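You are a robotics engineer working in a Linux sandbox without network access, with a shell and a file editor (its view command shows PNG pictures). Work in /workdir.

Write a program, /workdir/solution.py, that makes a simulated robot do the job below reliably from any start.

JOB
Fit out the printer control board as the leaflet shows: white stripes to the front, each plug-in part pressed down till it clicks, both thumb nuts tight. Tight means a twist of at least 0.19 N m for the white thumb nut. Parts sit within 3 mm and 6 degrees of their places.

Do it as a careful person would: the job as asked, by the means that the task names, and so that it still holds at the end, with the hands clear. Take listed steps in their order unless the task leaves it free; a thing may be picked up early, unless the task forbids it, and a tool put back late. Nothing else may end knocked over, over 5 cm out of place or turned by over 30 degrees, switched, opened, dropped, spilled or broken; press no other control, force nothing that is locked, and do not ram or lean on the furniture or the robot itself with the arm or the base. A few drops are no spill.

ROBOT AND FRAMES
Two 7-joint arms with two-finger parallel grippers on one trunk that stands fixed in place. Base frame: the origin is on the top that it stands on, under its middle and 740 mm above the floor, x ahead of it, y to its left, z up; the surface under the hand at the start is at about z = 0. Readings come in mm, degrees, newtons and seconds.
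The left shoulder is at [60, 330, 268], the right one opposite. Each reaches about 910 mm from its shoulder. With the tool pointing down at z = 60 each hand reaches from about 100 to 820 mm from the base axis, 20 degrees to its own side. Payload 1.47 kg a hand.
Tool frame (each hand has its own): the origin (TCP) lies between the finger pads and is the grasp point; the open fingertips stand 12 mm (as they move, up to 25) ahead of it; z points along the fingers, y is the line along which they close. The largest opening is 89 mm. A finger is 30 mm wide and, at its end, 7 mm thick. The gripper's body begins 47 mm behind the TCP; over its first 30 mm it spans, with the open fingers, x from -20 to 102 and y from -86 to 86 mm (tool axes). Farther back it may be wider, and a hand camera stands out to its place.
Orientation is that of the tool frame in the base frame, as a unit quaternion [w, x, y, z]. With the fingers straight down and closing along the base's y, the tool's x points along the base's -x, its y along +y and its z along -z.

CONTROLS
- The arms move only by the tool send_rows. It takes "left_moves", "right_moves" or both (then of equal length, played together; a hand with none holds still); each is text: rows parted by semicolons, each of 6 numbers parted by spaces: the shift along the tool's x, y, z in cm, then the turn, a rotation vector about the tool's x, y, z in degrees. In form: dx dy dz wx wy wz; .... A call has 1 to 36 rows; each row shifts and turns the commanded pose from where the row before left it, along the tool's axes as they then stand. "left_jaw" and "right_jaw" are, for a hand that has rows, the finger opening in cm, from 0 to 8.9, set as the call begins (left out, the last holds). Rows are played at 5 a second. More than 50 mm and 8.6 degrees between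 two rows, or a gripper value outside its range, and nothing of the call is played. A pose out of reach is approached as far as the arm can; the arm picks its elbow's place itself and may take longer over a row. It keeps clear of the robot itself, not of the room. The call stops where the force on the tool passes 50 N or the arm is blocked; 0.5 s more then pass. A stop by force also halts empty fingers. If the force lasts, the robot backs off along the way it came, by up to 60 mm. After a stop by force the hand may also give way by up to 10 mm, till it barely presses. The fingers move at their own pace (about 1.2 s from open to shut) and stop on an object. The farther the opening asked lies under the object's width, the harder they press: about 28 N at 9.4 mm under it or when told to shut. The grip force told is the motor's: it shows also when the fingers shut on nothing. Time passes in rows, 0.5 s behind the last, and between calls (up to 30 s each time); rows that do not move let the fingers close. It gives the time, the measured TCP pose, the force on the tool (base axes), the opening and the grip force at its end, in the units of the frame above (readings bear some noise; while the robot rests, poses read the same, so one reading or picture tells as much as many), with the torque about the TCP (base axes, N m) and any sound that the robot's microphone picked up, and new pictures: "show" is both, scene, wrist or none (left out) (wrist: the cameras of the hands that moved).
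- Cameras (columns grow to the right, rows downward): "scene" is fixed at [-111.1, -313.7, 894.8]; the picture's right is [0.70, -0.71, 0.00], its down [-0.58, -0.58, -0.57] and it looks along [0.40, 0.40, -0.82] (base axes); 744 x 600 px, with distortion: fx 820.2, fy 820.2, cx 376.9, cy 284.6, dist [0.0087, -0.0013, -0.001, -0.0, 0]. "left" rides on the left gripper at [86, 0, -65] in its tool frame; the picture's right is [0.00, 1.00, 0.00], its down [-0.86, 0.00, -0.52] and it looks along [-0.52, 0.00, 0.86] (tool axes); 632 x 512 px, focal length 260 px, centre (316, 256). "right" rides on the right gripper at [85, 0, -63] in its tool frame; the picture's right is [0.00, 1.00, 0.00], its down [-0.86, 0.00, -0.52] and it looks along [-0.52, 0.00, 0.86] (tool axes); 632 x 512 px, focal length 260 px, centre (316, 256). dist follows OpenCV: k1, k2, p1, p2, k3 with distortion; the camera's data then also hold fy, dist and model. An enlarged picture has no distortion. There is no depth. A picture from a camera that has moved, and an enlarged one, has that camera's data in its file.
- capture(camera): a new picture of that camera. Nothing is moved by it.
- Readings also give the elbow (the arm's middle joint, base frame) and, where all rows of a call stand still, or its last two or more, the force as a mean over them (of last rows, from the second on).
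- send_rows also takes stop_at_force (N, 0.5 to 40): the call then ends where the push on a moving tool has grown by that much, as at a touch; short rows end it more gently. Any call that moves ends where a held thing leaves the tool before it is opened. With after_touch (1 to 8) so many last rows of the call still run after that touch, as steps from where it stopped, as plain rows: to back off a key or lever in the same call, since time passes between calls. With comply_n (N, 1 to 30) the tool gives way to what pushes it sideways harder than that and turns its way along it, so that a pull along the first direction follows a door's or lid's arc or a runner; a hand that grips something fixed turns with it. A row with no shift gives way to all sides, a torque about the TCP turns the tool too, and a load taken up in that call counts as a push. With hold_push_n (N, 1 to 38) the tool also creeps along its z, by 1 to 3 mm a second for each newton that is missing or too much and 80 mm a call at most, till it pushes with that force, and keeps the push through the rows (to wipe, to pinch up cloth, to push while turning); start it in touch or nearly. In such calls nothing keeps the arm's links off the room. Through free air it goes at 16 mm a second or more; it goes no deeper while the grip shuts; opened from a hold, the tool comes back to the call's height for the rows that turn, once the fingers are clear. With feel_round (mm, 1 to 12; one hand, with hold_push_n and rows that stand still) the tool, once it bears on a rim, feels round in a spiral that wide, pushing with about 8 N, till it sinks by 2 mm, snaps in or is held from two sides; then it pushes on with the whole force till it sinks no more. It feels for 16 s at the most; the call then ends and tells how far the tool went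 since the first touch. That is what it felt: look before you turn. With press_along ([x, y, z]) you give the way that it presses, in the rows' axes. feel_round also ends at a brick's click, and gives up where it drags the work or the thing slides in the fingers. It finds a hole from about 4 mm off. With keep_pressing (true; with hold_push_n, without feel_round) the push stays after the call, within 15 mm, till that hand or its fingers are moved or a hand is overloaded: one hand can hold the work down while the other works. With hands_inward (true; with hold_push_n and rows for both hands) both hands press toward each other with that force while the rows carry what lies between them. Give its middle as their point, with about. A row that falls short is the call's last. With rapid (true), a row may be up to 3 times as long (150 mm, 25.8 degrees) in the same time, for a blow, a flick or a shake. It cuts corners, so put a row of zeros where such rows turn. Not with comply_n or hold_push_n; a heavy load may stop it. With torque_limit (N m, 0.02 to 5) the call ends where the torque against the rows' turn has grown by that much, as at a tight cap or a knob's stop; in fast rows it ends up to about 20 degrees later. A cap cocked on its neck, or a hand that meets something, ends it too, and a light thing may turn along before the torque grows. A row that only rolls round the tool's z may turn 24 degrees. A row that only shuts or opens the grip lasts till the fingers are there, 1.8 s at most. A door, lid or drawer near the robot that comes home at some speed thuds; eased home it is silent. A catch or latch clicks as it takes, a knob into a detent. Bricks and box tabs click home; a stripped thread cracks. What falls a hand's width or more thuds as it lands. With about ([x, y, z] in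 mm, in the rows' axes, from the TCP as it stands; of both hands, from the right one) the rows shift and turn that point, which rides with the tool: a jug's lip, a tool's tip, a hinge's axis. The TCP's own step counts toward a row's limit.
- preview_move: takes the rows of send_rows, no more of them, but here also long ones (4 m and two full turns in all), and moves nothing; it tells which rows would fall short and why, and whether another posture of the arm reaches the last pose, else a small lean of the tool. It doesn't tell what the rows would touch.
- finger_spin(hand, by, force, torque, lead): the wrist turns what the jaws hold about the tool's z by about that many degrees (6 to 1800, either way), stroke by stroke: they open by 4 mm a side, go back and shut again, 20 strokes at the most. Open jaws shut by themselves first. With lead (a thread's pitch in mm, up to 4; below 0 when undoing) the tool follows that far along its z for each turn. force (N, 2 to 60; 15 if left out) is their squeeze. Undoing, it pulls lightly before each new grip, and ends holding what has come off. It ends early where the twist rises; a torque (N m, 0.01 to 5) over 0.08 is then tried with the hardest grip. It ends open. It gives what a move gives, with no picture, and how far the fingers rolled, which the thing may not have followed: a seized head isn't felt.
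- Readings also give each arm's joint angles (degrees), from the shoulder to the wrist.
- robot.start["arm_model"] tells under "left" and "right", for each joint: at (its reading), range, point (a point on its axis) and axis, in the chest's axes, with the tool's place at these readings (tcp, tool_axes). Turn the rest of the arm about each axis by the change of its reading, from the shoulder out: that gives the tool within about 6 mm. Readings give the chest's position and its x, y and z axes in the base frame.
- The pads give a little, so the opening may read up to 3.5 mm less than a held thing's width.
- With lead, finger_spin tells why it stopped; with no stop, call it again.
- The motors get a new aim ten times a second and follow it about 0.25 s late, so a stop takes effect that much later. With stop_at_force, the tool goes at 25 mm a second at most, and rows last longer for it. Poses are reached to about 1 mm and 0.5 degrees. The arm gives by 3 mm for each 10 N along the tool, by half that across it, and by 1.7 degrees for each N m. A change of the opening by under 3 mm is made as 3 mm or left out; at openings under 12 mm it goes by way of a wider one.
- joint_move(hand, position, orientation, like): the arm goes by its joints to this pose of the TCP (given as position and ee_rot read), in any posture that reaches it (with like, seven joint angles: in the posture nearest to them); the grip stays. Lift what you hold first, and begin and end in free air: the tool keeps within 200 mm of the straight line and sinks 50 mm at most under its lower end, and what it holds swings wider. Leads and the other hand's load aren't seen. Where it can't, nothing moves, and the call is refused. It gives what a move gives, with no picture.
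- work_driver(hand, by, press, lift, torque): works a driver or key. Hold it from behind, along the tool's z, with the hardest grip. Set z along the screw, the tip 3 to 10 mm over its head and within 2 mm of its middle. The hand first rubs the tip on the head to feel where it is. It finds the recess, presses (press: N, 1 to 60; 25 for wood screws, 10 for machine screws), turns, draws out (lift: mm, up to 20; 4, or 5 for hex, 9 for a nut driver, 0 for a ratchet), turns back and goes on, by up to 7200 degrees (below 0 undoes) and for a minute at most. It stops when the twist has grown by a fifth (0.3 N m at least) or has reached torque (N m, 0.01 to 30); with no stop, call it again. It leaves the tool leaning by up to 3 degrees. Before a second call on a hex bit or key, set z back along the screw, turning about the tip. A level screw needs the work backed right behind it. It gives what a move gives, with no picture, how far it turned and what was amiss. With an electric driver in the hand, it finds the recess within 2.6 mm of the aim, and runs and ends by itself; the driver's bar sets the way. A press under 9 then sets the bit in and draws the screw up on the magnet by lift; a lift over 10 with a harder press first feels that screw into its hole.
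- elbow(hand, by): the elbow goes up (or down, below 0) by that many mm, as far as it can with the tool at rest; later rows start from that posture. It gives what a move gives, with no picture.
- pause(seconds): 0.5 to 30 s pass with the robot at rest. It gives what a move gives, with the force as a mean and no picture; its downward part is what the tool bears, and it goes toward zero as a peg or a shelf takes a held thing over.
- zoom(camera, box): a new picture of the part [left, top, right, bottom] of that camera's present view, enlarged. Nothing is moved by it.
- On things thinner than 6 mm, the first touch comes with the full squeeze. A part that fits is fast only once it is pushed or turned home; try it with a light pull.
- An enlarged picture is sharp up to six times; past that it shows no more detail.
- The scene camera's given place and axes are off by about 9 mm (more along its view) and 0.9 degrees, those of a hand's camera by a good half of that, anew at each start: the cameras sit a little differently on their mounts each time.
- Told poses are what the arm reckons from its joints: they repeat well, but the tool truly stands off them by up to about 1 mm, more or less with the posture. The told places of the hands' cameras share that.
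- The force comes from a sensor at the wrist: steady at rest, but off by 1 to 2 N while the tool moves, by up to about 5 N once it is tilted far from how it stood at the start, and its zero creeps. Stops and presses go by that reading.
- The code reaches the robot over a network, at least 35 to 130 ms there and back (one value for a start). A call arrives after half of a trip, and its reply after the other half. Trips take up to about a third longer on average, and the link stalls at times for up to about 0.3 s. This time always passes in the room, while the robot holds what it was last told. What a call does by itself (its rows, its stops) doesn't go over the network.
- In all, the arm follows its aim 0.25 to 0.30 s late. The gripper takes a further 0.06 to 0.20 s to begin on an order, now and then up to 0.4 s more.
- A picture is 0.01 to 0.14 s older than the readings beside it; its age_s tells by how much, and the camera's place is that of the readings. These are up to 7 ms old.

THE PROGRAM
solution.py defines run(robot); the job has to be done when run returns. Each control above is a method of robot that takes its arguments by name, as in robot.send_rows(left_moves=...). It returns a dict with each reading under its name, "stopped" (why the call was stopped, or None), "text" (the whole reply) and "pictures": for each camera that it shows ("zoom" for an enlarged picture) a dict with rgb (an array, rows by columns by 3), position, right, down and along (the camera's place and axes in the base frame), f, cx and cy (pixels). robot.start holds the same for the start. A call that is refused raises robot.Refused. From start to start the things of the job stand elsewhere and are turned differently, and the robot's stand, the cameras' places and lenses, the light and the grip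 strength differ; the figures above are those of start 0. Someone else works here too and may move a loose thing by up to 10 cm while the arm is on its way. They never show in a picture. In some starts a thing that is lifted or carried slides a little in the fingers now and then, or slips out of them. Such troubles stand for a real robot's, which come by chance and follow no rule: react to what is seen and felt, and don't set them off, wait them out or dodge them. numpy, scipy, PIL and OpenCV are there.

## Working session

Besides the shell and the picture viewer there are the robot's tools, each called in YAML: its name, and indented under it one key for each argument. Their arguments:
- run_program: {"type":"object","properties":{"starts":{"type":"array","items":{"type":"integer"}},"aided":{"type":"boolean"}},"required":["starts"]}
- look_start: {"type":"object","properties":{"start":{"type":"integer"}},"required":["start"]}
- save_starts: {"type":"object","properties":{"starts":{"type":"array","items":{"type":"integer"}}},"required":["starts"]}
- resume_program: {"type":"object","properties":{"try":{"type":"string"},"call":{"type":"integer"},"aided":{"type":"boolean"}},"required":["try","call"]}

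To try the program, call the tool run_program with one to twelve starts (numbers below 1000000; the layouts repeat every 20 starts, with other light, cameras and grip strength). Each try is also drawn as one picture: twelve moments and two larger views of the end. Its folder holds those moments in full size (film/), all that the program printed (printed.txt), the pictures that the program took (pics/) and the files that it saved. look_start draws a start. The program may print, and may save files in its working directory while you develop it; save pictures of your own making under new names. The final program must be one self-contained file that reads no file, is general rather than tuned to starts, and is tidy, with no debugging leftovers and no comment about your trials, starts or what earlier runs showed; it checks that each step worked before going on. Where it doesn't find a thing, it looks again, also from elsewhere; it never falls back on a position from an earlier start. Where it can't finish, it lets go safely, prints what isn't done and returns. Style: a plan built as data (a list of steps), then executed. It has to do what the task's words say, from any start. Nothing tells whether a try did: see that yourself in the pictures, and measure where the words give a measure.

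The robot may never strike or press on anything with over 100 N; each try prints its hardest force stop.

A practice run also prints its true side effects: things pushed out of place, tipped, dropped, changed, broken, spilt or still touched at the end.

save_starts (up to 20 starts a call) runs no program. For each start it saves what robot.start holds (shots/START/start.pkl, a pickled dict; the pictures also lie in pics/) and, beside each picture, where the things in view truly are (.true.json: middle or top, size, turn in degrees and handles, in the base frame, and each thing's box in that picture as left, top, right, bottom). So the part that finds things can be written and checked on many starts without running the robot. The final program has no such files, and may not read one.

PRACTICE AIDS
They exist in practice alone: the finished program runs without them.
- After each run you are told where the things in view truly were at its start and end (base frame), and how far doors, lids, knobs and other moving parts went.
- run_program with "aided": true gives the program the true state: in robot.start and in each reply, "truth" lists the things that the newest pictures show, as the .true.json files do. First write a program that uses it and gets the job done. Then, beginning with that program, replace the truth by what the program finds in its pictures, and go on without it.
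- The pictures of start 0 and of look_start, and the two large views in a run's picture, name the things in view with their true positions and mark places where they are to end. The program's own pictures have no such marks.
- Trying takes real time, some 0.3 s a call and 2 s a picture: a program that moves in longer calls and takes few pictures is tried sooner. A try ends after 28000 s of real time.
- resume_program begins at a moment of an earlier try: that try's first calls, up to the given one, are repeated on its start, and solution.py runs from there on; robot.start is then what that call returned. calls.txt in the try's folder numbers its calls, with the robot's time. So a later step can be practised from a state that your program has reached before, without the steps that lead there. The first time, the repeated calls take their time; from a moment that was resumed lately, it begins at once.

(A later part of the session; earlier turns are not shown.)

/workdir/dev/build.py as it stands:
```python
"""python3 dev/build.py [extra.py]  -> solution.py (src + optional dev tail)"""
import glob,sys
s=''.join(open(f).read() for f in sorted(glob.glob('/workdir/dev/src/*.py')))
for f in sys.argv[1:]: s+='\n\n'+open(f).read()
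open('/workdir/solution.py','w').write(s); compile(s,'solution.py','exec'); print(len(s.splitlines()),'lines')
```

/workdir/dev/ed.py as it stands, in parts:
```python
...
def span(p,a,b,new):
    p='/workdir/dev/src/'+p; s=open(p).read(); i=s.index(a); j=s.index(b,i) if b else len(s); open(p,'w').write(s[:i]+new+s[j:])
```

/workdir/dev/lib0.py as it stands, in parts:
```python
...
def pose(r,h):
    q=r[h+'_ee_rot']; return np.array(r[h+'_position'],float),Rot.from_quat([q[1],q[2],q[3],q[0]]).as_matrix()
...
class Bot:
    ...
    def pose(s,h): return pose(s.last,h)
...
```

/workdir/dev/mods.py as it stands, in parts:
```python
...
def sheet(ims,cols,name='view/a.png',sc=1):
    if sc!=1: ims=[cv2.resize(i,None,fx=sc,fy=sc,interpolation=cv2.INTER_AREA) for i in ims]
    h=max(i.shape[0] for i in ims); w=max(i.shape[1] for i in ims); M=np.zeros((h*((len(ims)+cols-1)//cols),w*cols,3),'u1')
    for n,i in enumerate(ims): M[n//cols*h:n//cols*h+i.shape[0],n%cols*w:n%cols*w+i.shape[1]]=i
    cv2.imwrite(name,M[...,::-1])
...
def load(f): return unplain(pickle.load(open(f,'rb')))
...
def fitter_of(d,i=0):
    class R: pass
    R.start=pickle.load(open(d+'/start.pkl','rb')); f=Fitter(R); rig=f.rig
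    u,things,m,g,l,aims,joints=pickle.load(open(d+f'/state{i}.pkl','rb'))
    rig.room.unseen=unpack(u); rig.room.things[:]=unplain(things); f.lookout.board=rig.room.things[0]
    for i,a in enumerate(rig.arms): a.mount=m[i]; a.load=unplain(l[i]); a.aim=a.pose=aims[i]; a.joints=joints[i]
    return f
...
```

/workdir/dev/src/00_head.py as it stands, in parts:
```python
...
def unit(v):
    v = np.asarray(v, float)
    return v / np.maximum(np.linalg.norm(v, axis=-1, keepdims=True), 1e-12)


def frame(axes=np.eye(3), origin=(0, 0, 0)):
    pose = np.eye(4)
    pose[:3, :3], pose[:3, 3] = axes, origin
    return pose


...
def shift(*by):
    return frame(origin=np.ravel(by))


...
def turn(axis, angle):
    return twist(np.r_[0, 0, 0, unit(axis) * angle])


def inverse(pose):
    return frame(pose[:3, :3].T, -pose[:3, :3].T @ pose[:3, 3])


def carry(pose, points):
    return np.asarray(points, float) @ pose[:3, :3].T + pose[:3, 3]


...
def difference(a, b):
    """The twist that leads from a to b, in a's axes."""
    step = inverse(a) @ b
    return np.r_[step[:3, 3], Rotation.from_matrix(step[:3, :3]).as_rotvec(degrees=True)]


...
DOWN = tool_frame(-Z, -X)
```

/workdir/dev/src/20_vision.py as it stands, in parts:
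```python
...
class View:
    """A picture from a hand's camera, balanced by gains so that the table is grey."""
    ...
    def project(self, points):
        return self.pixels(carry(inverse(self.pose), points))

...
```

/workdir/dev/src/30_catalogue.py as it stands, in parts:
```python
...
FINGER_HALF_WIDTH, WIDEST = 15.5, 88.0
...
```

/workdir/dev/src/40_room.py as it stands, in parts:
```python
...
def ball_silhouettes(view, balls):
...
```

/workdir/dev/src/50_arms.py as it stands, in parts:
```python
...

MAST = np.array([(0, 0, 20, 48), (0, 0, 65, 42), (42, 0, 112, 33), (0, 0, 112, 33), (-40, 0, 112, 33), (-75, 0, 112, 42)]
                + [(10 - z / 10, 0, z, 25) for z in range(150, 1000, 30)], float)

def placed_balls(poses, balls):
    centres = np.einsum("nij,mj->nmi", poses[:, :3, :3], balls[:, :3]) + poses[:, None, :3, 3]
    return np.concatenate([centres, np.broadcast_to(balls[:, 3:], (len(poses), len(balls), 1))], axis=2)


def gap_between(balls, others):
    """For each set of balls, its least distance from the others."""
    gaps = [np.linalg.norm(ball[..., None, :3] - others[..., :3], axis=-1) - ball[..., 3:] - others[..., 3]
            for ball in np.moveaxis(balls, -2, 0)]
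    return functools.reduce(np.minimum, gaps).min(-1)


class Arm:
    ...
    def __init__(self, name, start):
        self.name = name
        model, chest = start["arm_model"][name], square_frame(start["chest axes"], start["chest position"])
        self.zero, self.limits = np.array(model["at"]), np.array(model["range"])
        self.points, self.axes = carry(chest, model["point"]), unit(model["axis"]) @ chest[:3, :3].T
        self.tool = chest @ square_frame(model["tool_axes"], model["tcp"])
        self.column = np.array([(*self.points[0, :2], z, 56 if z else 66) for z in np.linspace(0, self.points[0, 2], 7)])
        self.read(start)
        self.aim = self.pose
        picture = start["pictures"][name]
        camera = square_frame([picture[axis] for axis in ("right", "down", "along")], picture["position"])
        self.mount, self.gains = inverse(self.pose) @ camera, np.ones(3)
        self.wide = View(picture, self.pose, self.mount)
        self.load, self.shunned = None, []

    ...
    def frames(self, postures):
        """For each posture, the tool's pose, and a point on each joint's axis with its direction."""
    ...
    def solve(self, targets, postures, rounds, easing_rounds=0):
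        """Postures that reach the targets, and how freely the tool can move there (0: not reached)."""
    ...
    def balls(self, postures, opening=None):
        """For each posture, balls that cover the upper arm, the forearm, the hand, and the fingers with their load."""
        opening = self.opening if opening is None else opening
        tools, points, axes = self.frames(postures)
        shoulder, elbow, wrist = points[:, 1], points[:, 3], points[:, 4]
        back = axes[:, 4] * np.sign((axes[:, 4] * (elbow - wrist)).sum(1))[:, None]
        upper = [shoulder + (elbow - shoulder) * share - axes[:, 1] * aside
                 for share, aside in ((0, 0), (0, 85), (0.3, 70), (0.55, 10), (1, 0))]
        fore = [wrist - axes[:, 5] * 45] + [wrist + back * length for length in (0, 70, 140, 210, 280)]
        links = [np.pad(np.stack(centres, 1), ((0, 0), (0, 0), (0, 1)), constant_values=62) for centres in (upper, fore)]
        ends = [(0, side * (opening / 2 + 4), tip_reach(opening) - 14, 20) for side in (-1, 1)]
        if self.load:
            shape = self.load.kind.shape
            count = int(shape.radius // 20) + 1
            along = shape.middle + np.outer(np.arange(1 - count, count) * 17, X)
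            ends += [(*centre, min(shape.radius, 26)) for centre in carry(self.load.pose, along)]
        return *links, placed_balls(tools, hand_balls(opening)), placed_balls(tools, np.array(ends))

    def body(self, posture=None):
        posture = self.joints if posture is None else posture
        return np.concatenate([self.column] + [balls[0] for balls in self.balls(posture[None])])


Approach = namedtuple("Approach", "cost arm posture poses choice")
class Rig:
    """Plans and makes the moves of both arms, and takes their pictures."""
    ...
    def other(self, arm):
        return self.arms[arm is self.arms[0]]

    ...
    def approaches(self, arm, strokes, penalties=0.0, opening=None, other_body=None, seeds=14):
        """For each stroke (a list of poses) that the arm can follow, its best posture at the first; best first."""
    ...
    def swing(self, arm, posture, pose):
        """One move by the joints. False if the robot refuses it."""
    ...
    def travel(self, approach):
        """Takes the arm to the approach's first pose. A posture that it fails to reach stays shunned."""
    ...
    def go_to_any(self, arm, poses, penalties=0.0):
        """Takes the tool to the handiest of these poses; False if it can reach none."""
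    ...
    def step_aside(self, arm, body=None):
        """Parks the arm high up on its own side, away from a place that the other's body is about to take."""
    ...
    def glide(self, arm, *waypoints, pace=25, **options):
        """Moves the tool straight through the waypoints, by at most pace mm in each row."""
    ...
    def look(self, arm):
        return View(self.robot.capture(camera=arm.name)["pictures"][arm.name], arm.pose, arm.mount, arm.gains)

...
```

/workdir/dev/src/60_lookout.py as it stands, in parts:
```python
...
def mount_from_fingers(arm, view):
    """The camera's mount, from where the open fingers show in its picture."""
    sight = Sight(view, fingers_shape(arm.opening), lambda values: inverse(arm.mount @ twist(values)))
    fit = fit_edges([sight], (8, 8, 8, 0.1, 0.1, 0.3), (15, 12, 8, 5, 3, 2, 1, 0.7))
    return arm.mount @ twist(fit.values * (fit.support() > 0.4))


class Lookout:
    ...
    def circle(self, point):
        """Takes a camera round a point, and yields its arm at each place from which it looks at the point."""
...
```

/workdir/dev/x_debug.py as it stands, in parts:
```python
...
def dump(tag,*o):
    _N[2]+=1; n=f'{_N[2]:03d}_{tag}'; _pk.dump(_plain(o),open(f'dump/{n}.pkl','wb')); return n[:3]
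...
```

run_program:
  starts: [16]

```text
start 16: the program ran to its end; ended at 55 s after 93 calls; force stops 0; side effects: none; picture: runs/034_start16/film.png
truly, at the start (base frame, mm): orange fan bridge middle [445.0, -11.0, 8.0], turned -94.0 degrees; green motor driver middle [235.0, 47.0, 7.0], turned 29.0 degrees; green motor driver middle [187.0, 184.0, 7.0], turned -113.0 degrees; green motor driver middle [495.0, 121.0, 7.0], turned 151.0 degrees; purple motor driver middle [265.0, 254.0, 7.0], turned 51.0 degrees; purple motor driver middle [240.0, 100.0, 7.0], turned 79.0 degrees; blue radio module middle [206.0, 342.0, 7.0], turned -168.0 degrees; red fuse middle [252.0, -270.0, 3.0], turned -168.0 degrees; blue fuse middle [280.0, -59.0, 3.0], turned 94.0 degrees; wide terminal block middle [177.0, -152.0, 6.0], turned 39.0 degrees; narrow terminal block middle [342.0, -195.0, 6.0], turned -109.0 degrees; white thumb nut middle [367.0, -126.0, 8.0], turned -28.0 degrees; white thumb nut middle [421.0, -208.0, 8.0], turned -86.0 degrees; teal filament spool middle [365.0, 385.0, 84.0], turned 0.0 degrees; white plug holder middle [290.0, -170.0, 5.0], turned -90.0 degrees; clogged drive shaft middle [305.0, -380.0, 39.0], turned -90.0 degrees
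truly, at the end (base frame, mm): orange fan bridge middle [445.0, -11.0, 8.0], turned -94.0 degrees; green motor driver middle [235.0, 47.0, 7.0], turned 29.0 degrees; green motor driver middle [187.0, 184.0, 7.0], turned -113.0 degrees; green motor driver middle [495.0, 121.0, 7.0], turned 151.0 degrees; purple motor driver middle [265.0, 254.0, 7.0], turned 51.0 degrees; purple motor driver middle [240.0, 100.0, 7.0], turned 79.0 degrees; blue radio module middle [206.0, 342.0, 7.0], turned -168.0 degrees; red fuse middle [252.0, -270.0, 3.0], turned -168.0 degrees; blue fuse middle [280.0, -59.0, 3.0], turned 94.0 degrees; wide terminal block middle [177.0, -152.0, 6.0], turned 39.0 degrees; narrow terminal block middle [342.0, -195.0, 6.0], turned -109.0 degrees; white thumb nut middle [367.0, -126.0, 8.0], turned -28.0 degrees; white thumb nut middle [421.0, -208.0, 8.0], turned -86.0 degrees; white plug holder middle [290.0, -170.0, 5.0], turned -90.0 degrees; clogged drive shaft middle [305.0, -380.0, 39.0], turned -90.0 degrees; orange shaft holder middle [305.0, -380.0, 8.0], turned -90.0 degrees
[ 39.5 -47.  -35.  116.6 -25.3 103.5 -52.1]
0 90 35 [ 68.  51.  12.  57. -10.  73. -12.] z15: body 154 | z30: body 154 | z50: body 147 | z80: body 142 | z130: arm 136
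0 90 89 [ 68.  51.  12.  57. -10.  73. -12.] z15: body 172 | z30: body 168 | z50: body 160 | z80: body 160 | z130: arm 156
0 180 35 [72. 50.  4. 57. -3. 73. 76.] z15: body 129 | z30: body 129 | z50: body 129 | z80: body 129 | z130: arm 130
0 180 89 [72. 50.  4. 57. -3. 73. 76.] z15: body 129 | z30: body 129 | z50: body 129 | z80: body 129 | z130: arm 130
20 90 35 [70. 34.  5. 84. -3. 62.  6.] z15: body 152 | z30: body 152 | z50: body 146 | z80: body 139 | z130: arm 137
20 90 89 [70. 34.  5. 84. -3. 62.  6.] z15: body 171 | z30: body 167 | z50: body 158 | z80: body 158 | z130: arm 156
20 180 35 [79. 34. -7. 84.  4. 62. 91.] z15: body 126 | z30: body 126 | z50: body 126 | z80: body 126 | z130: arm 128
20 180 89 [79. 34. -7. 84.  4. 62. 91.] z15: body 126 | z30: body 126 | z50: body 126 | z80: body 126 | z130: arm 128
45 90 35 [ 77.  19.  -1. 107.   1.  54.  31.] z15: body 147 | z30: body 147 | z50: body 141 | z80: body 136 | z130: arm 136
45 90 89 [ 77.  19.  -1. 107.   1.  54.  31.] z15: body 165 | z30: body 162 | z50: body 154 | z80: body 154 | z130: arm 156
45 180 35 [ 83.  20.  -8. 107.   3.  54. 119.] z15: body 124 | z30: body 124 | z50: body 124 | z80: body 125 | z130: arm 122
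45 180 89 [ 83.  20.  -8. 107.   3.  54. 119.] z15: body 124 | z30: body 124 | z50: body 124 | z80: body 125 | z130: arm 122
no 90 90
no 90 180
```

```bash
cd /workdir && sed -n '/===== 6 /,/===== 7/p' runs/032_start17/log.txt | grep -v " rec " | sed 's/REFUSED joint_move it found no way there; nothing moved/REF/; s/  */ /g' | cut -c1-170 | head -50; grep -h REFUSED runs/032_start18/log.txt runs/029_start12/log.txt | sed 's/REFUSED joint_move it found no way there; nothing moved/REF/; s/  */ /g'; sed -n '/^def tip_reach/,$p' dev/src/30_catalogue.py
```

```text
[423 554s] ===== 6 blue fuse cpu 97 real 504
[429 564s] REF left [ 73 14 -1 122 0 43 57] [ 87 20 -4 116 2 44 102] [ 207 -138 96] [ 122 -187 86] other [ -2 -54 -27 122 -23 107 -86]
[429 564s] REF left [ 73 14 -1 122 0 43 57] [ 88 15 -5 112 2 53 102] [ 207 -138 96] [ 122 -187 146] other [ -2 -54 -27 122 -23 107 -86]
[429 564s] REF left [ 73 14 -1 122 0 43 57] [ 88 15 -5 112 2 53 102] [ 207 -138 96] [ 122 -187 146] other [ -2 -54 -27 122 -23 107 -86]
[429 564s] TROUBLE the left arm's moves were refused
[431 567s] REF left [ 73 14 0 122 0 43 56] [ 89 20 -6 116 3 44 102] [ 207 -138 96] [ 122 -187 86] other [ -2 -54 -27 122 -23 107 -86]
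[431 567s] REF left [ 73 14 0 122 0 43 56] [ 89 15 -6 112 2 53 102] [ 207 -138 96] [ 122 -187 146] other [ -2 -54 -27 122 -23 107 -86]
[431 567s] REF left [ 73 14 0 122 0 43 56] [ 89 15 -6 112 2 53 102] [ 207 -138 96] [ 122 -187 146] other [ -2 -54 -27 122 -23 107 -86]
[431 567s] TROUBLE the left arm's moves were refused
[433 570s] REF left [ 73 14 0 122 0 43 56] [ 81 20 2 116 -1 44 104] [ 207 -138 96] [ 122 -187 86] other [ -2 -54 -27 122 -23 107 -86]
[433 570s] REF left [ 73 14 0 122 0 43 56] [ 81 15 2 112 -1 53 104] [ 207 -138 96] [ 122 -187 146] other [ -2 -54 -27 122 -23 107 -86]
[433 570s] REF left [ 73 14 0 122 0 43 56] [ 81 15 2 112 -1 53 104] [ 207 -138 96] [ 122 -187 146] other [ -2 -54 -27 122 -23 107 -86]
[433 570s] TROUBLE the left arm's moves were refused
[434 571s] drag left [ 108.49 -192.52 2.6 ] [36.77 30.85 0. ] [ 0. 0. -1.]
[437 577s] REF left [ 65 -5 3 115 -6 62 -31] [ 63 22 23 114 -12 46 -87] [ 266 -110 291] [ 108 -193 90] other [ -2 -54 -27 122 -23 107 -86]
[437 577s] REF left [ 65 -5 3 115 -6 62 -31] [ 62 16 25 111 -8 54 -89] [ 266 -110 291] [ 108 -193 150] other [ -2 -54 -27 122 -23 107 -86]
[437 577s] REF left [ 65 -5 3 115 -6 62 -31] [ 62 16 25 111 -8 54 -89] [ 266 -110 291] [ 108 -193 150] other [ -2 -54 -27 122 -23 107 -86]
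[437 577s] TROUBLE the left arm's moves were refused
[443 598s] REF left [-148 -30 -101 59 -59 98 102] [-162 -79 -88 109 -79 88 148] [ 267 -228 510] [ 122 -187 87] other [ -2 -54 -27 122 -23 107 -86]
[443 598s] REF left [-148 -30 -101 59 -59 98 102] [-162 -75 -82 106 -73 93 147] [ 267 -228 510] [ 122 -187 147] other [ -2 -54 -27 122 -23 107 -86]
[443 598s] REF left [-148 -30 -101 59 -59 98 102] [-162 -75 -82 106 -73 93 147] [ 267 -228 510] [ 122 -187 147] other [ -2 -54 -27 122 -23 107 -86]
[443 598s] TROUBLE the left arm's moves were refused
[445 600s] REF left [-148 -30 -101 58 -59 98 102] [-162 -72 -92 110 -74 82 147] [ 267 -229 511] [ 122 -187 86] other [ -2 -54 -27 122 -23 107 -86]
[445 600s] REF left [-148 -30 -101 58 -59 98 102] [-162 -68 -86 107 -68 87 145] [ 267 -229 511] [ 122 -187 146] other [ -2 -54 -27 122 -23 107 -86]
[445 600s] REF left [-148 -30 -101 58 -59 98 102] [-162 -68 -86 107 -68 87 145] [ 267 -229 511] [ 122 -187 146] other [ -2 -54 -27 122 -23 107 -86]
[445 600s] TROUBLE the left arm's moves were refused
[446 602s] drag right [ 108.49 -192.52 2.6 ] [36.77 30.85 0. ] [-0.35 -0.35 -0.87]
[455 624s] reply send_rows stopped in row 9 (right hand): the force on the tool changed by as much as was asked; the commanded pose now lies on the row's line, as far alo
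[456 625s] on it [ 0.62 0.43 -0.54] [-1.2 -1.9 8.4]
[457 628s] dragged [36.32 30.53 -0.54] [-2.3 -1.9 8.7]
[471 649s] pick left [ 0. 23.2 -5. 69.28 69.28 -69.28] [19. 13.] 6
[474 654s] closed 18.9 [-0.1 -0.6 1.5] [-0.32 0.16 -0.1 0.25 -0.07 0.25]
[476 656s] slid? 100 [0.23 0.03 3.17] 0.85 False
[476 656s] load 101 [-0. 0.33 -0.11 3.17 -0. -0. ] [ 0.06 0.17 -0.06] 0.85
[476 656s] meet 1.8 [221.36 -95.65 103.52] [ 0.51 -0.61 -0.6 ] 3.2 0
[482 665s] load 102 [ 0. 0.4 -0.38 0.74 -0. -0. ] [-0.11 0.28 -0.09] [-0.08 0.6 0.09] 0.78
[485 670s] closed 5.2 5.2 [-1. 0.6 1.4] [ 0.5 -0.9 -0.9] [ 0.37 0.28 -0.09 -0.04 -0.15 -0.09]
[489 672s] load 103 [ 0.22 0. 0.09 0. -0.33 0. ] [-1.03 1.47 0.67] [ 0.01 -0.38 0.04] 0.66
[496 682s] slid? 104 [0.11 0.01 1.74] 0.59 False
[503 691s] load 105 [-0.58 -0. -0.56 0. 0.17 -0. ] [-0.01 0.01 0.26] [ 0.73 -0.07 0.36] [-0.01 -0.41 -0.01] 0.75
[504 693s] above [-0.13 0.28 8.54 -0.18 0.24 -0.01]
[505 694s] in? [ 0.52 0.23 5.54 -0.1 0.16 0.16] [-3.1 -0.9 6. ]
[507 695s] load 106 [ 0.23 -0. -0.03 -0. -1.13 0. ] [0. 0. 0.23] [-0.13 -0.4 -0.12] 0.85
[508 696s] above [ 0.21 -0.06 8.72 -0.1 -0.16 -0.01]
[509 698s] in? [ 0.7 -0.07 5.32 -0.1 -0.16 -0.01] [-2.4 -1.9 6.9]
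[510 715s] reply send_rows None | the right tool went since the first touch: [0.3, -0.4, -2.8]
[510 715s] felt [ 0.36 -0.36 2.52 -0.33 -0.4 1.45] [-3.5 3.3 6.5]
[513 717s] reply send_rows None | heard: snap
[513 717s] pressed [-1.6 0.6 10.7]
[514 718s] left at [ 0.45 -0.38 -0.68 -0.67 -0.24 0.16] [0.4 2.7 5.2]
[574 875s] REF left [ 52 24 2 108 -5 61 103] [ 85 21 -1 112 -18 61 140] [367 -61 90] [ 158 -137 89] other [ 9 -36 -20 118 -12 97 -69]
[575 878s] REF left [ 84 16 2 109 -17 69 138] [ 85 21 -1 112 -18 61 140] [ 157 -137 150] [ 158 -137 89] other [ 9 -36 -20 118 -12 97 -69]
[576 879s] REF left [ 84 16 2 109 -17 69 138] [ 85 21 -1 112 -18 61 140] [ 158 -137 149] [ 158 -137 89] other [ 9 -36 -20 118 -12 97 -69]
[452 598s] REF left [ 64 11 9 119 -3 50 -19] [ 71 13 9 115 -3 52 -75] [ 207 -143 136] [ 155 -173 146] other [-18 -33 -4 118 -2 95 -81]
[452 598s] REF left [ 64 11 9 119 -3 50 -19] [ 71 13 9 115 -3 52 -75] [ 207 -143 136] [ 155 -173 146] other [-18 -33 -4 118 -2 95 -81]
[452 598s] REF left [ 64 11 9 119 -3 50 -19] [ 71 13 9 115 -3 52 -75] [ 207 -143 136] [ 155 -173 146] other [-18 -33 -4 118 -2 95 -81]
def tip_reach(opening):
    """How far the fingertips stand ahead of the TCP."""
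    return np.sqrt(55 ** 2 - (min(opening, WIDEST) / 2 - 9) ** 2) - 29.6


def both_fingers(opening):
    """Each finger's frame in the tool's: its origin at the tip, on the pad, and y outward."""
    return [turn(Z, side) @ shift(0, opening / 2, tip_reach(opening)) for side in (0, 180)]


@functools.lru_cache(64)
def fingers_shape(opening):
    layers = (prism(rounded(30, 40, 3) + (0, 21.3), 0, 2, "black"), prism(rounded(32, 42, 5) + (0, 20.8), 2, 6.9, "black", 0.3),
              box(0, 37.5, 16, 50, 6.9, 13.85, "black", 0.3), box(0, 60, 30, 56, 1, 28, "black", traced=False))
    return Shape(moved(finger @ inverse(FRONT_FACE), layer) for finger in both_fingers(opening) for layer in layers)


def finger_balls(opening):
    """Small balls (x, y, z, radius) that trace the skin of both fingers."""
    skin = [*itertools.product(np.linspace(-14.5, 14.5, 7), (1, 6), (-1, -5, -10, -17, -26)),
            *itertools.product((-7, 0, 7), (10, 13), (-9, -14, -20, -27))]
    points = np.concatenate([carry(finger, skin) for finger in both_fingers(opening)])
    return np.c_[points, np.ones(len(points))]


def hand_balls(opening):
    """Balls that cover the hand behind its fingers."""
    half, tip = opening / 2, tip_reach(opening)
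    sides = [(0, half + 10, tip - 42, 17), (0, half + 29, tip - 62, 16), (0, half / 2 + 35, -68, 20),
             (0, 28, -65, 28), (0, 22, -100, 36)]
    middle = [(0, 0, -65, 28), (0, 0, -135, 48), (0, 0, -175, 45), (-46, 0, -97, 26), (92, 0, -75, 26),
              (66, 0, -103, 20), (0, 0, -215, 50), (0, 0, -260, 55)]
    return np.r_[sides, np.multiply(sides, (1, -1, 1, 1)), middle]
```

```bash
cd /workdir && cat > dev/x_test.py <<'E'
def _preview(rig,arm,poses,jaw=None):
    rows=[difference(a,b)/(10,10,10,1,1,1) for a,b in zip([arm.pose,*poses],poses)]
    o={arm.name+"_moves":"; ".join(" ".join(f"{v:.4f}" for v in r) for r in rows)}
    t=rig.robot.preview_move(**o)['text']; m=re.search(r'\(row (\d+): (.*?); short by ([\d.]+)',t)
    return (int(m[1]),m[2].replace('the arm would meet ','').replace("the robot's ",'').replace('the other arm','arm')[:12],float(m[3])) if m else (0,'-',0)
def _comp(rig,arm,q):
    o=rig.other(arm); upper,fore,hand,ends=arm.balls(np.array(q,float)[None]); tool=np.concatenate([hand,ends],1); ob=o.body()
    return ' '.join(f'{k}{float(x[0]):.0f}' for k,x in dict(fm=gap_between(fore,MAST),tm=gap_between(tool,MAST),fo=gap_between(fore,ob),to=gap_between(tool,ob)).items())
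def run(robot):
    rig=Rig(robot); L,R=rig.arms; rig.room.unseen[:]=False
    for a in rig.arms: rig.glide(a,shift(0,0,400-a.pose[2,3])@a.pose,pace=45,opening=30)
    rig.room.unseen[0,0,0]=True
    q=np.array([-2,-54,-27,122,-23,107,-86.]); rig.swing(R,q,R.frames(q[None])[0][0]); print(R.joints)
    c=R.points[0]
    for bearing in (30,65):
      for yaw in (0,90,180):
        T=lambda d,z: shift(c*(1,1,0)+carry(turn(Z,bearing),X)*d+Z*z)@turn(Z,bearing+yaw)@DOWN
        for z in (90,150):
            ap=rig.approaches(L,[[T(240,z)]],other_body=R.body())
            if not ap: print('no',bearing,yaw); continue
            try: rig.travel(ap[0])
            except Trouble as e: print(bearing,yaw,z,e); continue
            row,why,short=_preview(rig,L,[T(60,z)]); d0=60+short
            for d in np.arange(d0-6,240,6):
                q=L.solve(T(d,z)[None],L.joints[None],20)[0][0]
                if rig.swing(L,q,T(d,z)): break
            print(bearing,yaw,z,'rows',why,round(d0),'joint',round(d),'dev',np.abs(q-L.joints).max().round(),_comp(rig,L,q))
E
python3 dev/build.py dev/x_debug.py dev/x_test.py
```

```text
2245 lines
```

run_program:
  starts: [17]

```text
start 17: the program ran to its end; ended at 50 s after 59 calls; force stops 0; side effects: none; picture: runs/035_start17/film.png
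truly, at the start (base frame, mm): orange fan bridge middle [470.0, 28.0, 8.0], turned 95.0 degrees; green motor driver middle [240.0, 2.0, 7.0], turned -89.0 degrees; green motor driver middle [231.0, 114.0, 7.0], turned -105.0 degrees; green motor driver middle [157.0, 120.0, 7.0], turned 28.0 degrees; purple motor driver middle [170.0, 37.0, 7.0], turned -44.0 degrees; purple motor driver middle [344.0, 125.0, 7.0], turned -23.0 degrees; blue radio module middle [283.0, 99.0, 7.0], turned 144.0 degrees; red fuse middle [405.0, -416.0, 3.0], turned -68.0 degrees; blue fuse middle [108.0, -193.0, 3.0], turned -69.0 degrees; wide terminal block middle [476.0, -263.0, 6.0], turned 44.0 degrees; narrow terminal block middle [274.0, -61.0, 6.0], turned -62.0 degrees; white thumb nut middle [468.0, -208.0, 8.0], turned 139.0 degrees; white thumb nut middle [399.0, -280.0, 8.0], turned -89.0 degrees; teal filament spool middle [365.0, 285.0, 84.0], turned 0.0 degrees; white plug holder middle [290.0, -270.0, 5.0], turned -90.0 degrees; grey spool chock middle [365.0, 285.0, 11.0], turned -90.0 degrees
truly, at the end (base frame, mm): orange fan bridge middle [470.0, 28.0, 8.0], turned 95.0 degrees; green motor driver middle [240.0, 2.0, 7.0], turned -89.0 degrees; green motor driver middle [231.0, 114.0, 7.0], turned -105.0 degrees; purple motor driver middle [344.0, 125.0, 7.0], turned -23.0 degrees; blue radio module middle [283.0, 99.0, 7.0], turned 144.0 degrees; blue fuse middle [108.0, -193.0, 3.0], turned -69.0 degrees; wide terminal block middle [476.0, -263.0, 6.0], turned 44.0 degrees; narrow terminal block middle [274.0, -61.0, 6.0], turned -62.0 degrees; white thumb nut middle [468.0, -208.0, 8.0], turned 139.0 degrees; white thumb nut middle [399.0, -280.0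, 8.0], turned -89.0 degrees; white plug holder middle [290.0, -270.0, 5.0], turned -90.0 degrees; black thumb nut middle [290.0, -588.0, 64.0], turned -90.0 degrees; big white gear middle [290.0, -650.0, 69.0], turned -90.0 degrees; clogged drive shaft middle [305.0, -480.0, 39.0], turned -90.0 degrees; green bearing cover middle [290.0, -650.0, 51.0], turned -90.0 degrees; small white gear middle [331.0, -650.0, 67.0], turned 0.0 degrees
[ -2.3 -54.  -27.  122.1 -22.8 106.8 -85.9]
30 0 90 rows arm 174 joint 174 dev 0.0 fm108 tm203 fo66 to1
30 0 150 rows arm 182 joint 182 dev 0.0 fm114 tm215 fo100 to8
30 90 90 rows arm 138 joint 138 dev 1.0 fm83 tm201 fo40 to22
30 90 150 rows arm 134 joint 140 dev 1.0 fm89 tm224 fo75 to21
30 180 90 rows arm 123 joint 123 dev 0.0 fm57 tm204 fo27 to-5
30 180 150 rows arm 142 joint 142 dev 0.0 fm73 tm213 fo72 to10
65 0 90 rows arm 168 joint 168 dev 0.0 fm60 tm118 fo110 to-5
65 0 150 rows arm 229 joint 229 dev 0.0 fm52 tm99 fo180 to55
65 90 90 rows arm 180 joint 180 dev 0.0 fm56 tm115 fo120 to63
65 90 150 rows arm 177 joint 177 dev 0.0 fm62 tm132 fo141 to58
65 180 90 rows arm 165 joint 171 dev 0.0 fm55 tm108 fo111 to43
65 180 150 rows arm 186 joint 186 dev 0.0 fm59 tm122 fo146 to54
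```

```bash
cd /workdir && cat > /tmp/a.py <<'E'
import sys; sys.path.insert(0,'/workdir/dev')
from mods import *
f=fitter_of('runs/032_start17',1); rig=f.rig
for arm in rig.arms:
    for q in ([0,0,0,90,0,90,0],[0,-54,-27,122,-23,107,-86]):
        T,p,a=arm.frames(np.array(q,float)[None]); print(arm.name,q); print(np.c_[p[0].round(),a[0].round(2)]); 
        if q[1]==0: print(np.concatenate([b[0] for b in arm.balls(np.array(q,float)[None])[:2]]).round().T)
E
python3 /tmp/a.py; ls runs/035_start17/film runs/035_start17/pics
```

```text
left [0, 0, 0, 90, 0, 90, 0]
[[ 60. 330. 268.   0.   0.  -1.]
 [ 60. 330. 268.  -0.   1.   0.]
 [ 60. 330. 561.   0.   0.  -1.]
 [113. 330. 561.  -0.   1.  -0.]
 [455. 330. 638.  -1.  -0.   0.]
 [455. 330. 638.  -0.   1.   0.]
 [531. 330. 541.  -0.  -0.   1.]]
[[ 60.  60.  76.  89. 113. 455. 455. 385. 315. 245. 175.]
 [330. 245. 260. 320. 330. 285. 330. 330. 330. 330. 330.]
 [268. 268. 356. 429. 561. 638. 638. 638. 638. 638. 638.]
 [ 62.  62.  62.  62.  62.  62.  62.  62.  62.  62.  62.]]
left [0, -54, -27, 122, -23, 107, -86]
[[  60.    330.    268.      0.      0.     -1.  ]
 [  60.    330.    268.     -0.      1.      0.  ]
 [-177.    330.    440.      0.81    0.     -0.59]
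 [-150.    354.    478.     -0.27    0.89   -0.37]
 [ 118.    504.    649.     -0.87   -0.39   -0.3 ]
 [ 118.    504.    649.     -0.41    0.91    0.01]
 [ 188.    536.    553.     -0.     -0.01    1.  ]]
right [0, 0, 0, 90, 0, 90, 0]
[[  60. -330.  268.    0.    0.    1.]
 [  60. -330.  268.   -0.    1.    0.]
 [  60. -330.  561.    0.   -0.    1.]
 [ 113. -330.  561.   -0.    1.    0.]
 [ 455. -330.  638.    1.    0.   -0.]
 [ 455. -330.  638.   -0.    1.   -0.]
 [ 531. -330.  541.   -0.   -0.   -1.]]
[[  60.   60.   76.   89.  113.  455.  455.  385.  315.  245.  175.]
 [-330. -415. -400. -340. -330. -375. -330. -330. -330. -330. -330.]
 [ 268.  268.  356.  429.  561.  638.  638.  638.  638.  638.  638.]
 [  62.   62.   62.   62.   62.   62.   62.   62.   62.   62.   62.]]
right [0, -54, -27, 122, -23, 107, -86]
[[  60.   -330.    268.      0.      0.      1.  ]
 [  60.   -330.    268.     -0.      1.      0.  ]
 [-177.   -330.    440.     -0.81   -0.      0.59]
 [-149.   -354.    478.      0.27    0.89    0.37]
 [ 118.   -504.    649.      0.87   -0.38    0.3 ]
 [ 118.   -504.    649.      0.4     0.91   -0.01]
 [ 188.   -536.    552.      0.     -0.01   -1.  ]]
runs/035_start17/film:
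00_0s.png
01_7s.png
02_13s.png
03_13s.png
04_20s.png
05_27s.png
06_32s.png
07_38s.png
08_44s.png
09_44s.png
10_49s.png
11_50s.png

runs/035_start17/pics:
000_left.json
000_left.png
000_right.json
000_right.png
000_scene.json
000_scene.png
```

View /workdir/runs/035_start17/film.png

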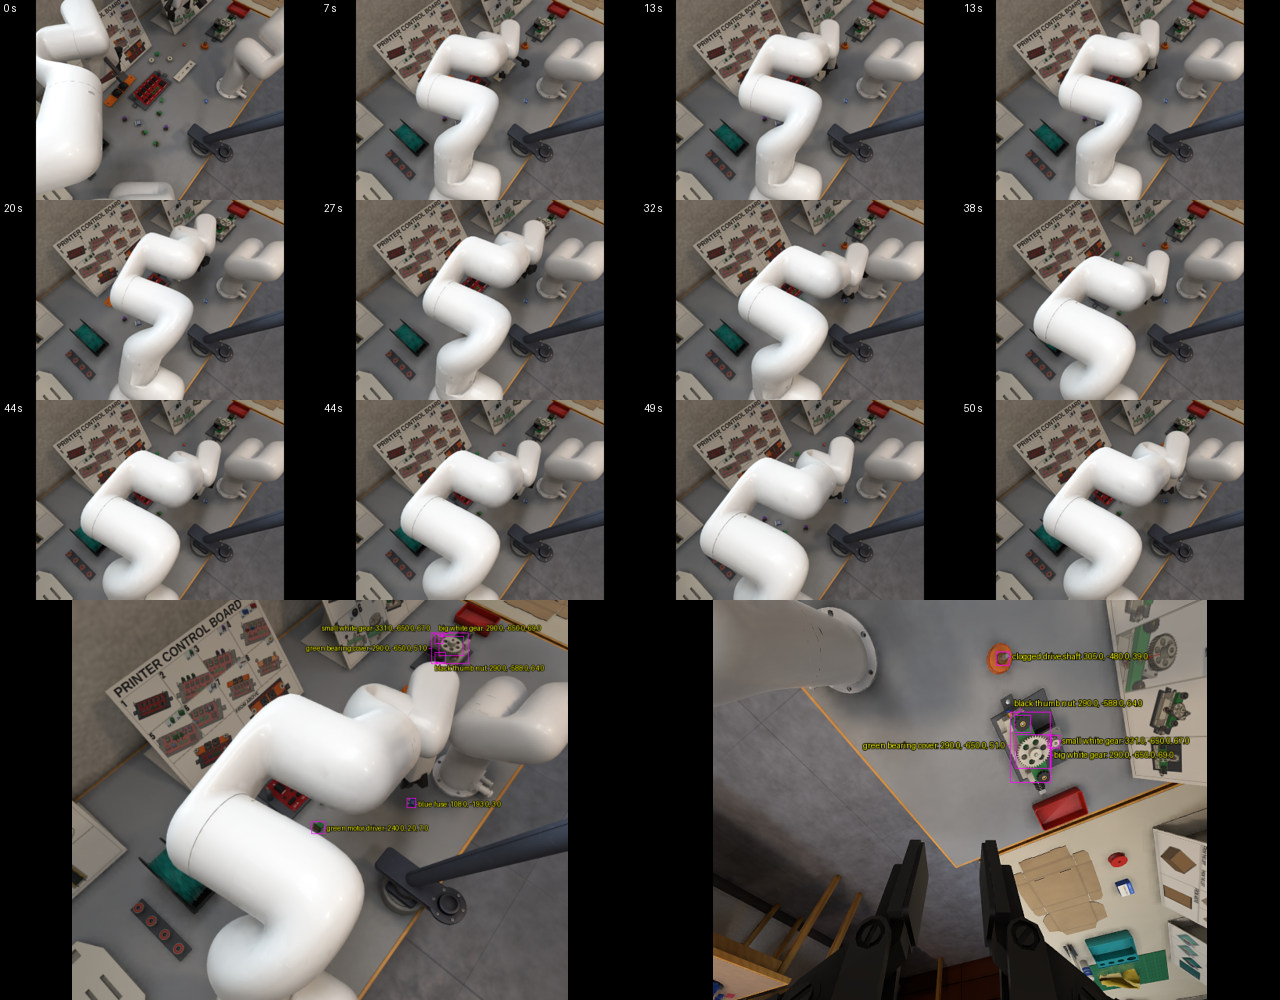

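```bash
cd /workdir && cat > dev/x_test.py <<'E'
def run(robot):
    rig=Rig(robot); L,R=rig.arms; rig.room.unseen[:]=False
    for a in rig.arms: rig.glide(a,shift(0,0,400-a.pose[2,3])@a.pose,pace=45,opening=WIDEST)
    for a in rig.arms: a.mount=mount_from_fingers(a,rig.look(a))
    rig.room.unseen[0,0,0]=True
    out=[]
    def go(arm,q):
        q=np.array(q,float); 
        try: rig.travel(Approach(0,arm,q,arm.frames(q[None])[0],0))
        except Trouble as e: print(e)
    for cam,sub in ((L,R),(R,L)):
        s=np.sign(sub.points[0,1])
        rig.step_aside(sub)
        eye=np.array([250,-s*260,430]); target=np.array([130,s*330,430]); al=unit(target-eye); ps=[]
        for roll in (0,180):
            right=unit(np.cross(al,Z))*(1 if roll else -1); ps.append(frame(np.c_[right,np.cross(al,right),al],eye)@inverse(cam.mount))
        print(rig.go_to_any(cam,ps))
        for q in ([0,-30,0,110,0,80,0],[-90,-30,0,110,0,80,0],[0,-30,-90,110,0,80,0],[-90,-10,0,110,90,60,0],[-150,-5,0,130,0,45,90]):
            go(sub,q); p=robot.capture(camera=cam.name)['pictures'][cam.name]; sc=robot.capture(camera='scene')['pictures']['scene']
            out.append((cam.name,p,cam.pose,cam.mount,sub.name,sub.joints,cam.joints,sc))
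    _pk.dump(out,open('arms.pkl','wb'))
E
python3 dev/build.py dev/x_debug.py dev/x_test.py
```

```text
2239 lines
```

run_program:
  starts: [17]

```text
start 17: the program ran to its end; ended at 59 s after 52 calls; force stops 0; side effects: none; picture: runs/036_start17/film.png
truly, at the start (base frame, mm): orange fan bridge middle [470.0, 28.0, 8.0], turned 95.0 degrees; green motor driver middle [240.0, 2.0, 7.0], turned -89.0 degrees; green motor driver middle [231.0, 114.0, 7.0], turned -105.0 degrees; green motor driver middle [157.0, 120.0, 7.0], turned 28.0 degrees; purple motor driver middle [170.0, 37.0, 7.0], turned -44.0 degrees; purple motor driver middle [344.0, 125.0, 7.0], turned -23.0 degrees; blue radio module middle [283.0, 99.0, 7.0], turned 144.0 degrees; red fuse middle [405.0, -416.0, 3.0], turned -68.0 degrees; blue fuse middle [108.0, -193.0, 3.0], turned -69.0 degrees; wide terminal block middle [476.0, -263.0, 6.0], turned 44.0 degrees; narrow terminal block middle [274.0, -61.0, 6.0], turned -62.0 degrees; white thumb nut middle [468.0, -208.0, 8.0], turned 139.0 degrees; white thumb nut middle [399.0, -280.0, 8.0], turned -89.0 degrees; teal filament spool middle [365.0, 285.0, 84.0], turned 0.0 degrees; white plug holder middle [290.0, -270.0, 5.0], turned -90.0 degrees; grey spool chock middle [365.0, 285.0, 11.0], turned -90.0 degrees
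truly, at the end (base frame, mm): orange fan bridge middle [470.0, 28.0, 8.0], turned 95.0 degrees; green motor driver middle [240.0, 2.0, 7.0], turned -89.0 degrees; green motor driver middle [231.0, 114.0, 7.0], turned -105.0 degrees; green motor driver middle [157.0, 120.0, 7.0], turned 28.0 degrees; purple motor driver middle [170.0, 37.0, 7.0], turned -44.0 degrees; purple motor driver middle [344.0, 125.0, 7.0], turned -23.0 degrees; blue radio module middle [283.0, 99.0, 7.0], turned 144.0 degrees; red fuse middle [405.0, -416.0, 3.0], turned -68.0 degrees; blue fuse middle [108.0, -193.0, 3.0], turned -69.0 degrees; wide terminal block middle [476.0, -263.0, 6.0], turned 44.0 degrees; narrow terminal block middle [274.0, -61.0, 6.0], turned -62.0 degrees; white thumb nut middle [468.0, -208.0, 8.0], turned 139.0 degrees; white thumb nut middle [399.0, -280.0, 8.0], turned -89.0 degrees
True
True
```

```bash
cd /workdir && cat > dev/t15.py <<'E'
import sys; sys.path.insert(0,'/workdir/dev')
from mods import *
f=fitter_of('runs/032_start17',1); rig=f.rig; A={a.name:a for a in rig.arms}
D=pickle.load(open('runs/036_start17/arms.pkl','rb')); ims=[]
for i in map(int,sys.argv[1:]):
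    cn,p,pose,mount,sn,q,cq,sc=D[i]; v=View(p,pose,mount); sub=A[sn]; sub.joints=q; sub.opening=89
    im=np.clip((v.rgb/255.)**.7*255,0,255).astype('u1').copy()
    m=ball_silhouettes(v,sub.body()*(1,1,1,1/1.0)); cs,_=cv2.findContours(m.astype('u1'),cv2.RETR_LIST,cv2.CHAIN_APPROX_NONE); cv2.drawContours(im,cs,-1,(255,0,0),1)
    for pt in sub.frames(q[None])[1][0]: cv2.circle(im,tuple(v.project(pt).astype(int)),3,(0,0,255),-1)
    if v.pose[2,1]>0: im=im[::-1,::-1].copy()
    cv2.putText(im,f'{sn} {q.round()}',(5,15),0,.5,(255,255,0)); ims.append(im[:,70:-70])
sheet(ims,3)
E
python3 dev/t15.py 0 1 2 3 4 6
```

```text
(no output)
```

View /workdir/view/a.png

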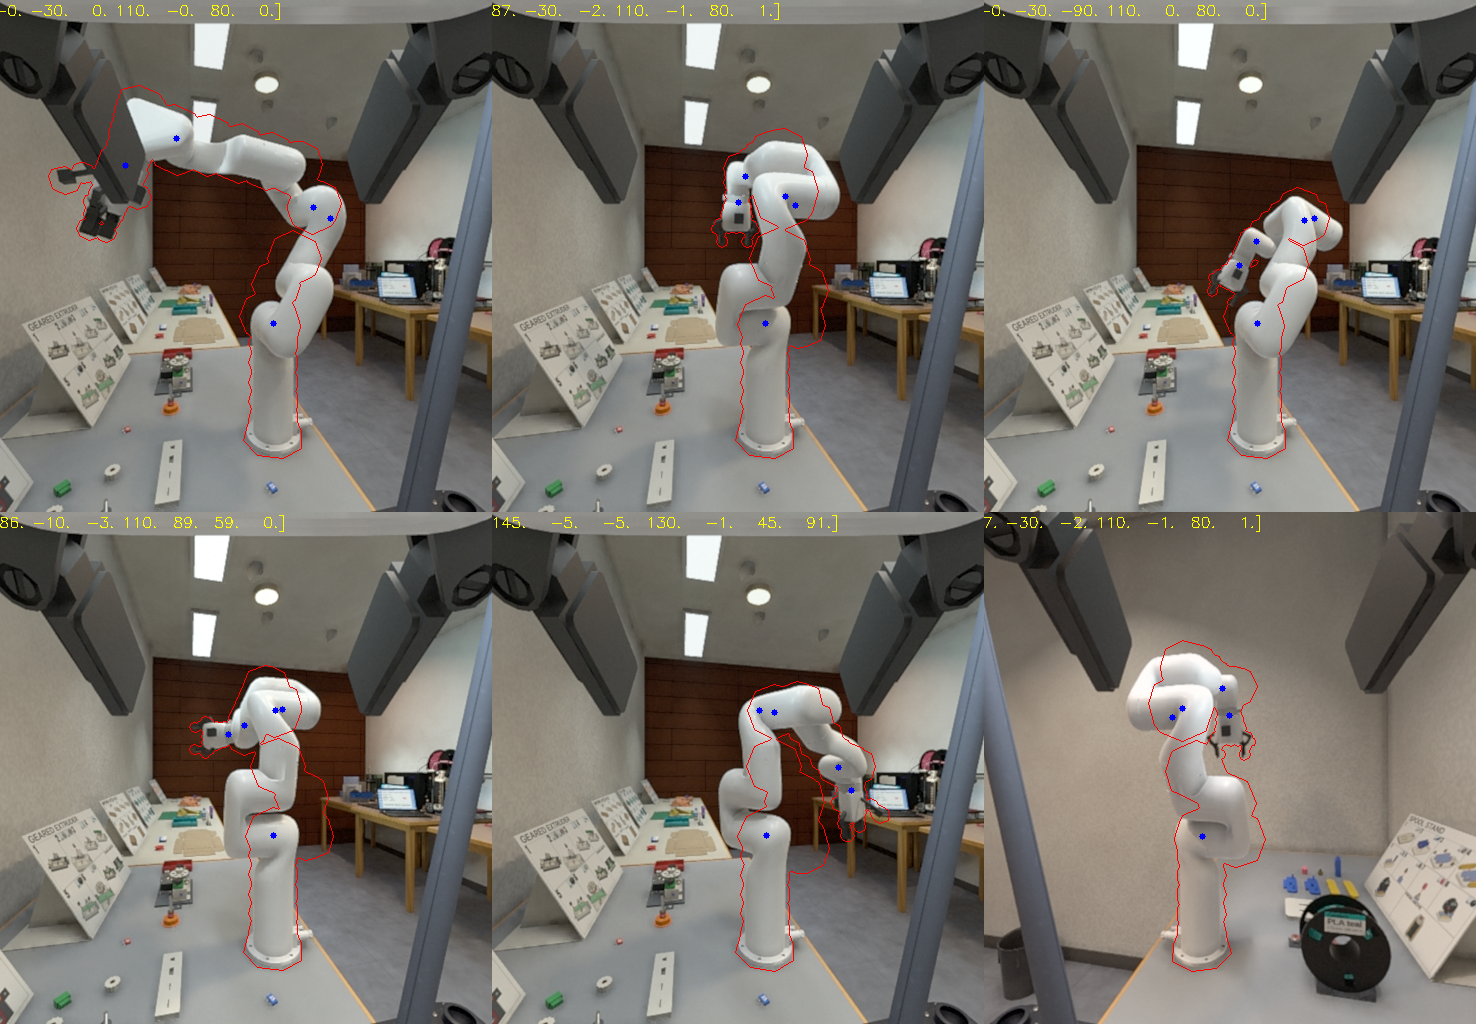

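```bash
cd /workdir && cp -r dev/src /tmp/src_032 && cat > /tmp/e.py <<'E'
import sys; sys.path.insert(0,'/workdir/dev')
from ed import *
f='50_arms.py'
span(f,'MAST = np.array','def placed_balls','''# Balls (x, y, z, radius) round the robot's own parts, made larger by the margin that it keeps from them.
MARGIN = 12
MAST = np.array([(0, 0, 20, 48), (0, 0, 65, 42), (42, 0, 112, 33), (0, 0, 112, 33), (-40, 0, 112, 33), (-75, 0, 112, 42)]
                + [(10 - z / 10, 0, z, 25) for z in range(150, 1000, 30)], float) + (0, 0, 0, MARGIN)
COLUMN_RADII = np.array((76, 72, 65, 58, 56, 56, 56)) + MARGIN

# For the balls round an arm: the joint that each starts from, how far it lies along each joint's axis, and its radius.
UPPER_ARM = np.array([(1, 0, 10, 0, 0, 0, 0, 0, 56), (1, 0, 68, 0, 0, 0, 0, 0, 55), (1, 0, 68, 60, 0, 0, 0, 0, 55),
                      (1, 0, 64, 115, 0, 0, 0, 0, 55), (1, 0, 5, 120, 0, 0, 0, 0, 56), (1, 0, 0, 200, 0, 0, 0, 0, 52),
                      (3, 0, 0, -25, 5, 0, 0, 0, 58), (3, 0, 0, 0, -62, 0, 0, 0, 55)])
FOREARM = np.array([(4, 0, 0, 0, 0, 0, 45, 0, 50), (4, 0, 0, 0, 0, 0, -15, 0, 52), (4, 0, 0, 0, 0, -65, -25, 0, 48),
                    (4, 0, 0, 0, 0, -130, -10, 0, 48), (4, 0, 0, 0, 0, -195, 0, 0, 50), (4, 0, 0, 0, -30, -240, 0, 0, 55),
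                    (3, 0, 0, 0, -62, 45, 0, 0, 60)])


''')
sub(f,'''        self.column = np.array([(*self.points[0, :2], z, 56 if z else 66) for z in np.linspace(0, self.points[0, 2], 7)])
''','''        self.side = np.sign(self.points[0, 1])
        self.column = np.c_[np.linspace(self.points[0] * (1, 1, 0), self.points[0], len(COLUMN_RADII)), COLUMN_RADII]
''')
span(f,'        shoulder, elbow, wrist = points','        ends = [(0, side','''        links = [np.dstack([points[:, link[:, 0]] - self.side * link[:, 1:8] @ axes, np.tile(link[:, 8] + MARGIN, (len(tools), 1))])
                 for link in (UPPER_ARM, FOREARM)]
''')
E
python3 /tmp/e.py; cat dev/ed.py; sed -i 's/sub.body()\*(1,1,1,1\/1.0)/np.concatenate([sub.column]+[b[0] for b in sub.balls(q[None])[:2]]+[MAST])-(0,0,0,MARGIN+3)/; s/im\[:,70:-70\]/cv2.resize(im[60:480,110:-130],None,fx=1.3,fy=1.3)/' dev/t15.py;  python3 dev/t15.py 0 1 2 3 4 6
```

```text
def sub(p,a,b):
    p='/workdir/dev/src/'+p; s=open(p).read(); assert s.count(a)==1,(p,s.count(a),a); open(p,'w').write(s.replace(a,b))
def span(p,a,b,new):
    p='/workdir/dev/src/'+p; s=open(p).read(); i=s.index(a); j=s.index(b,i) if b else len(s); open(p,'w').write(s[:i]+new+s[j:])
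```

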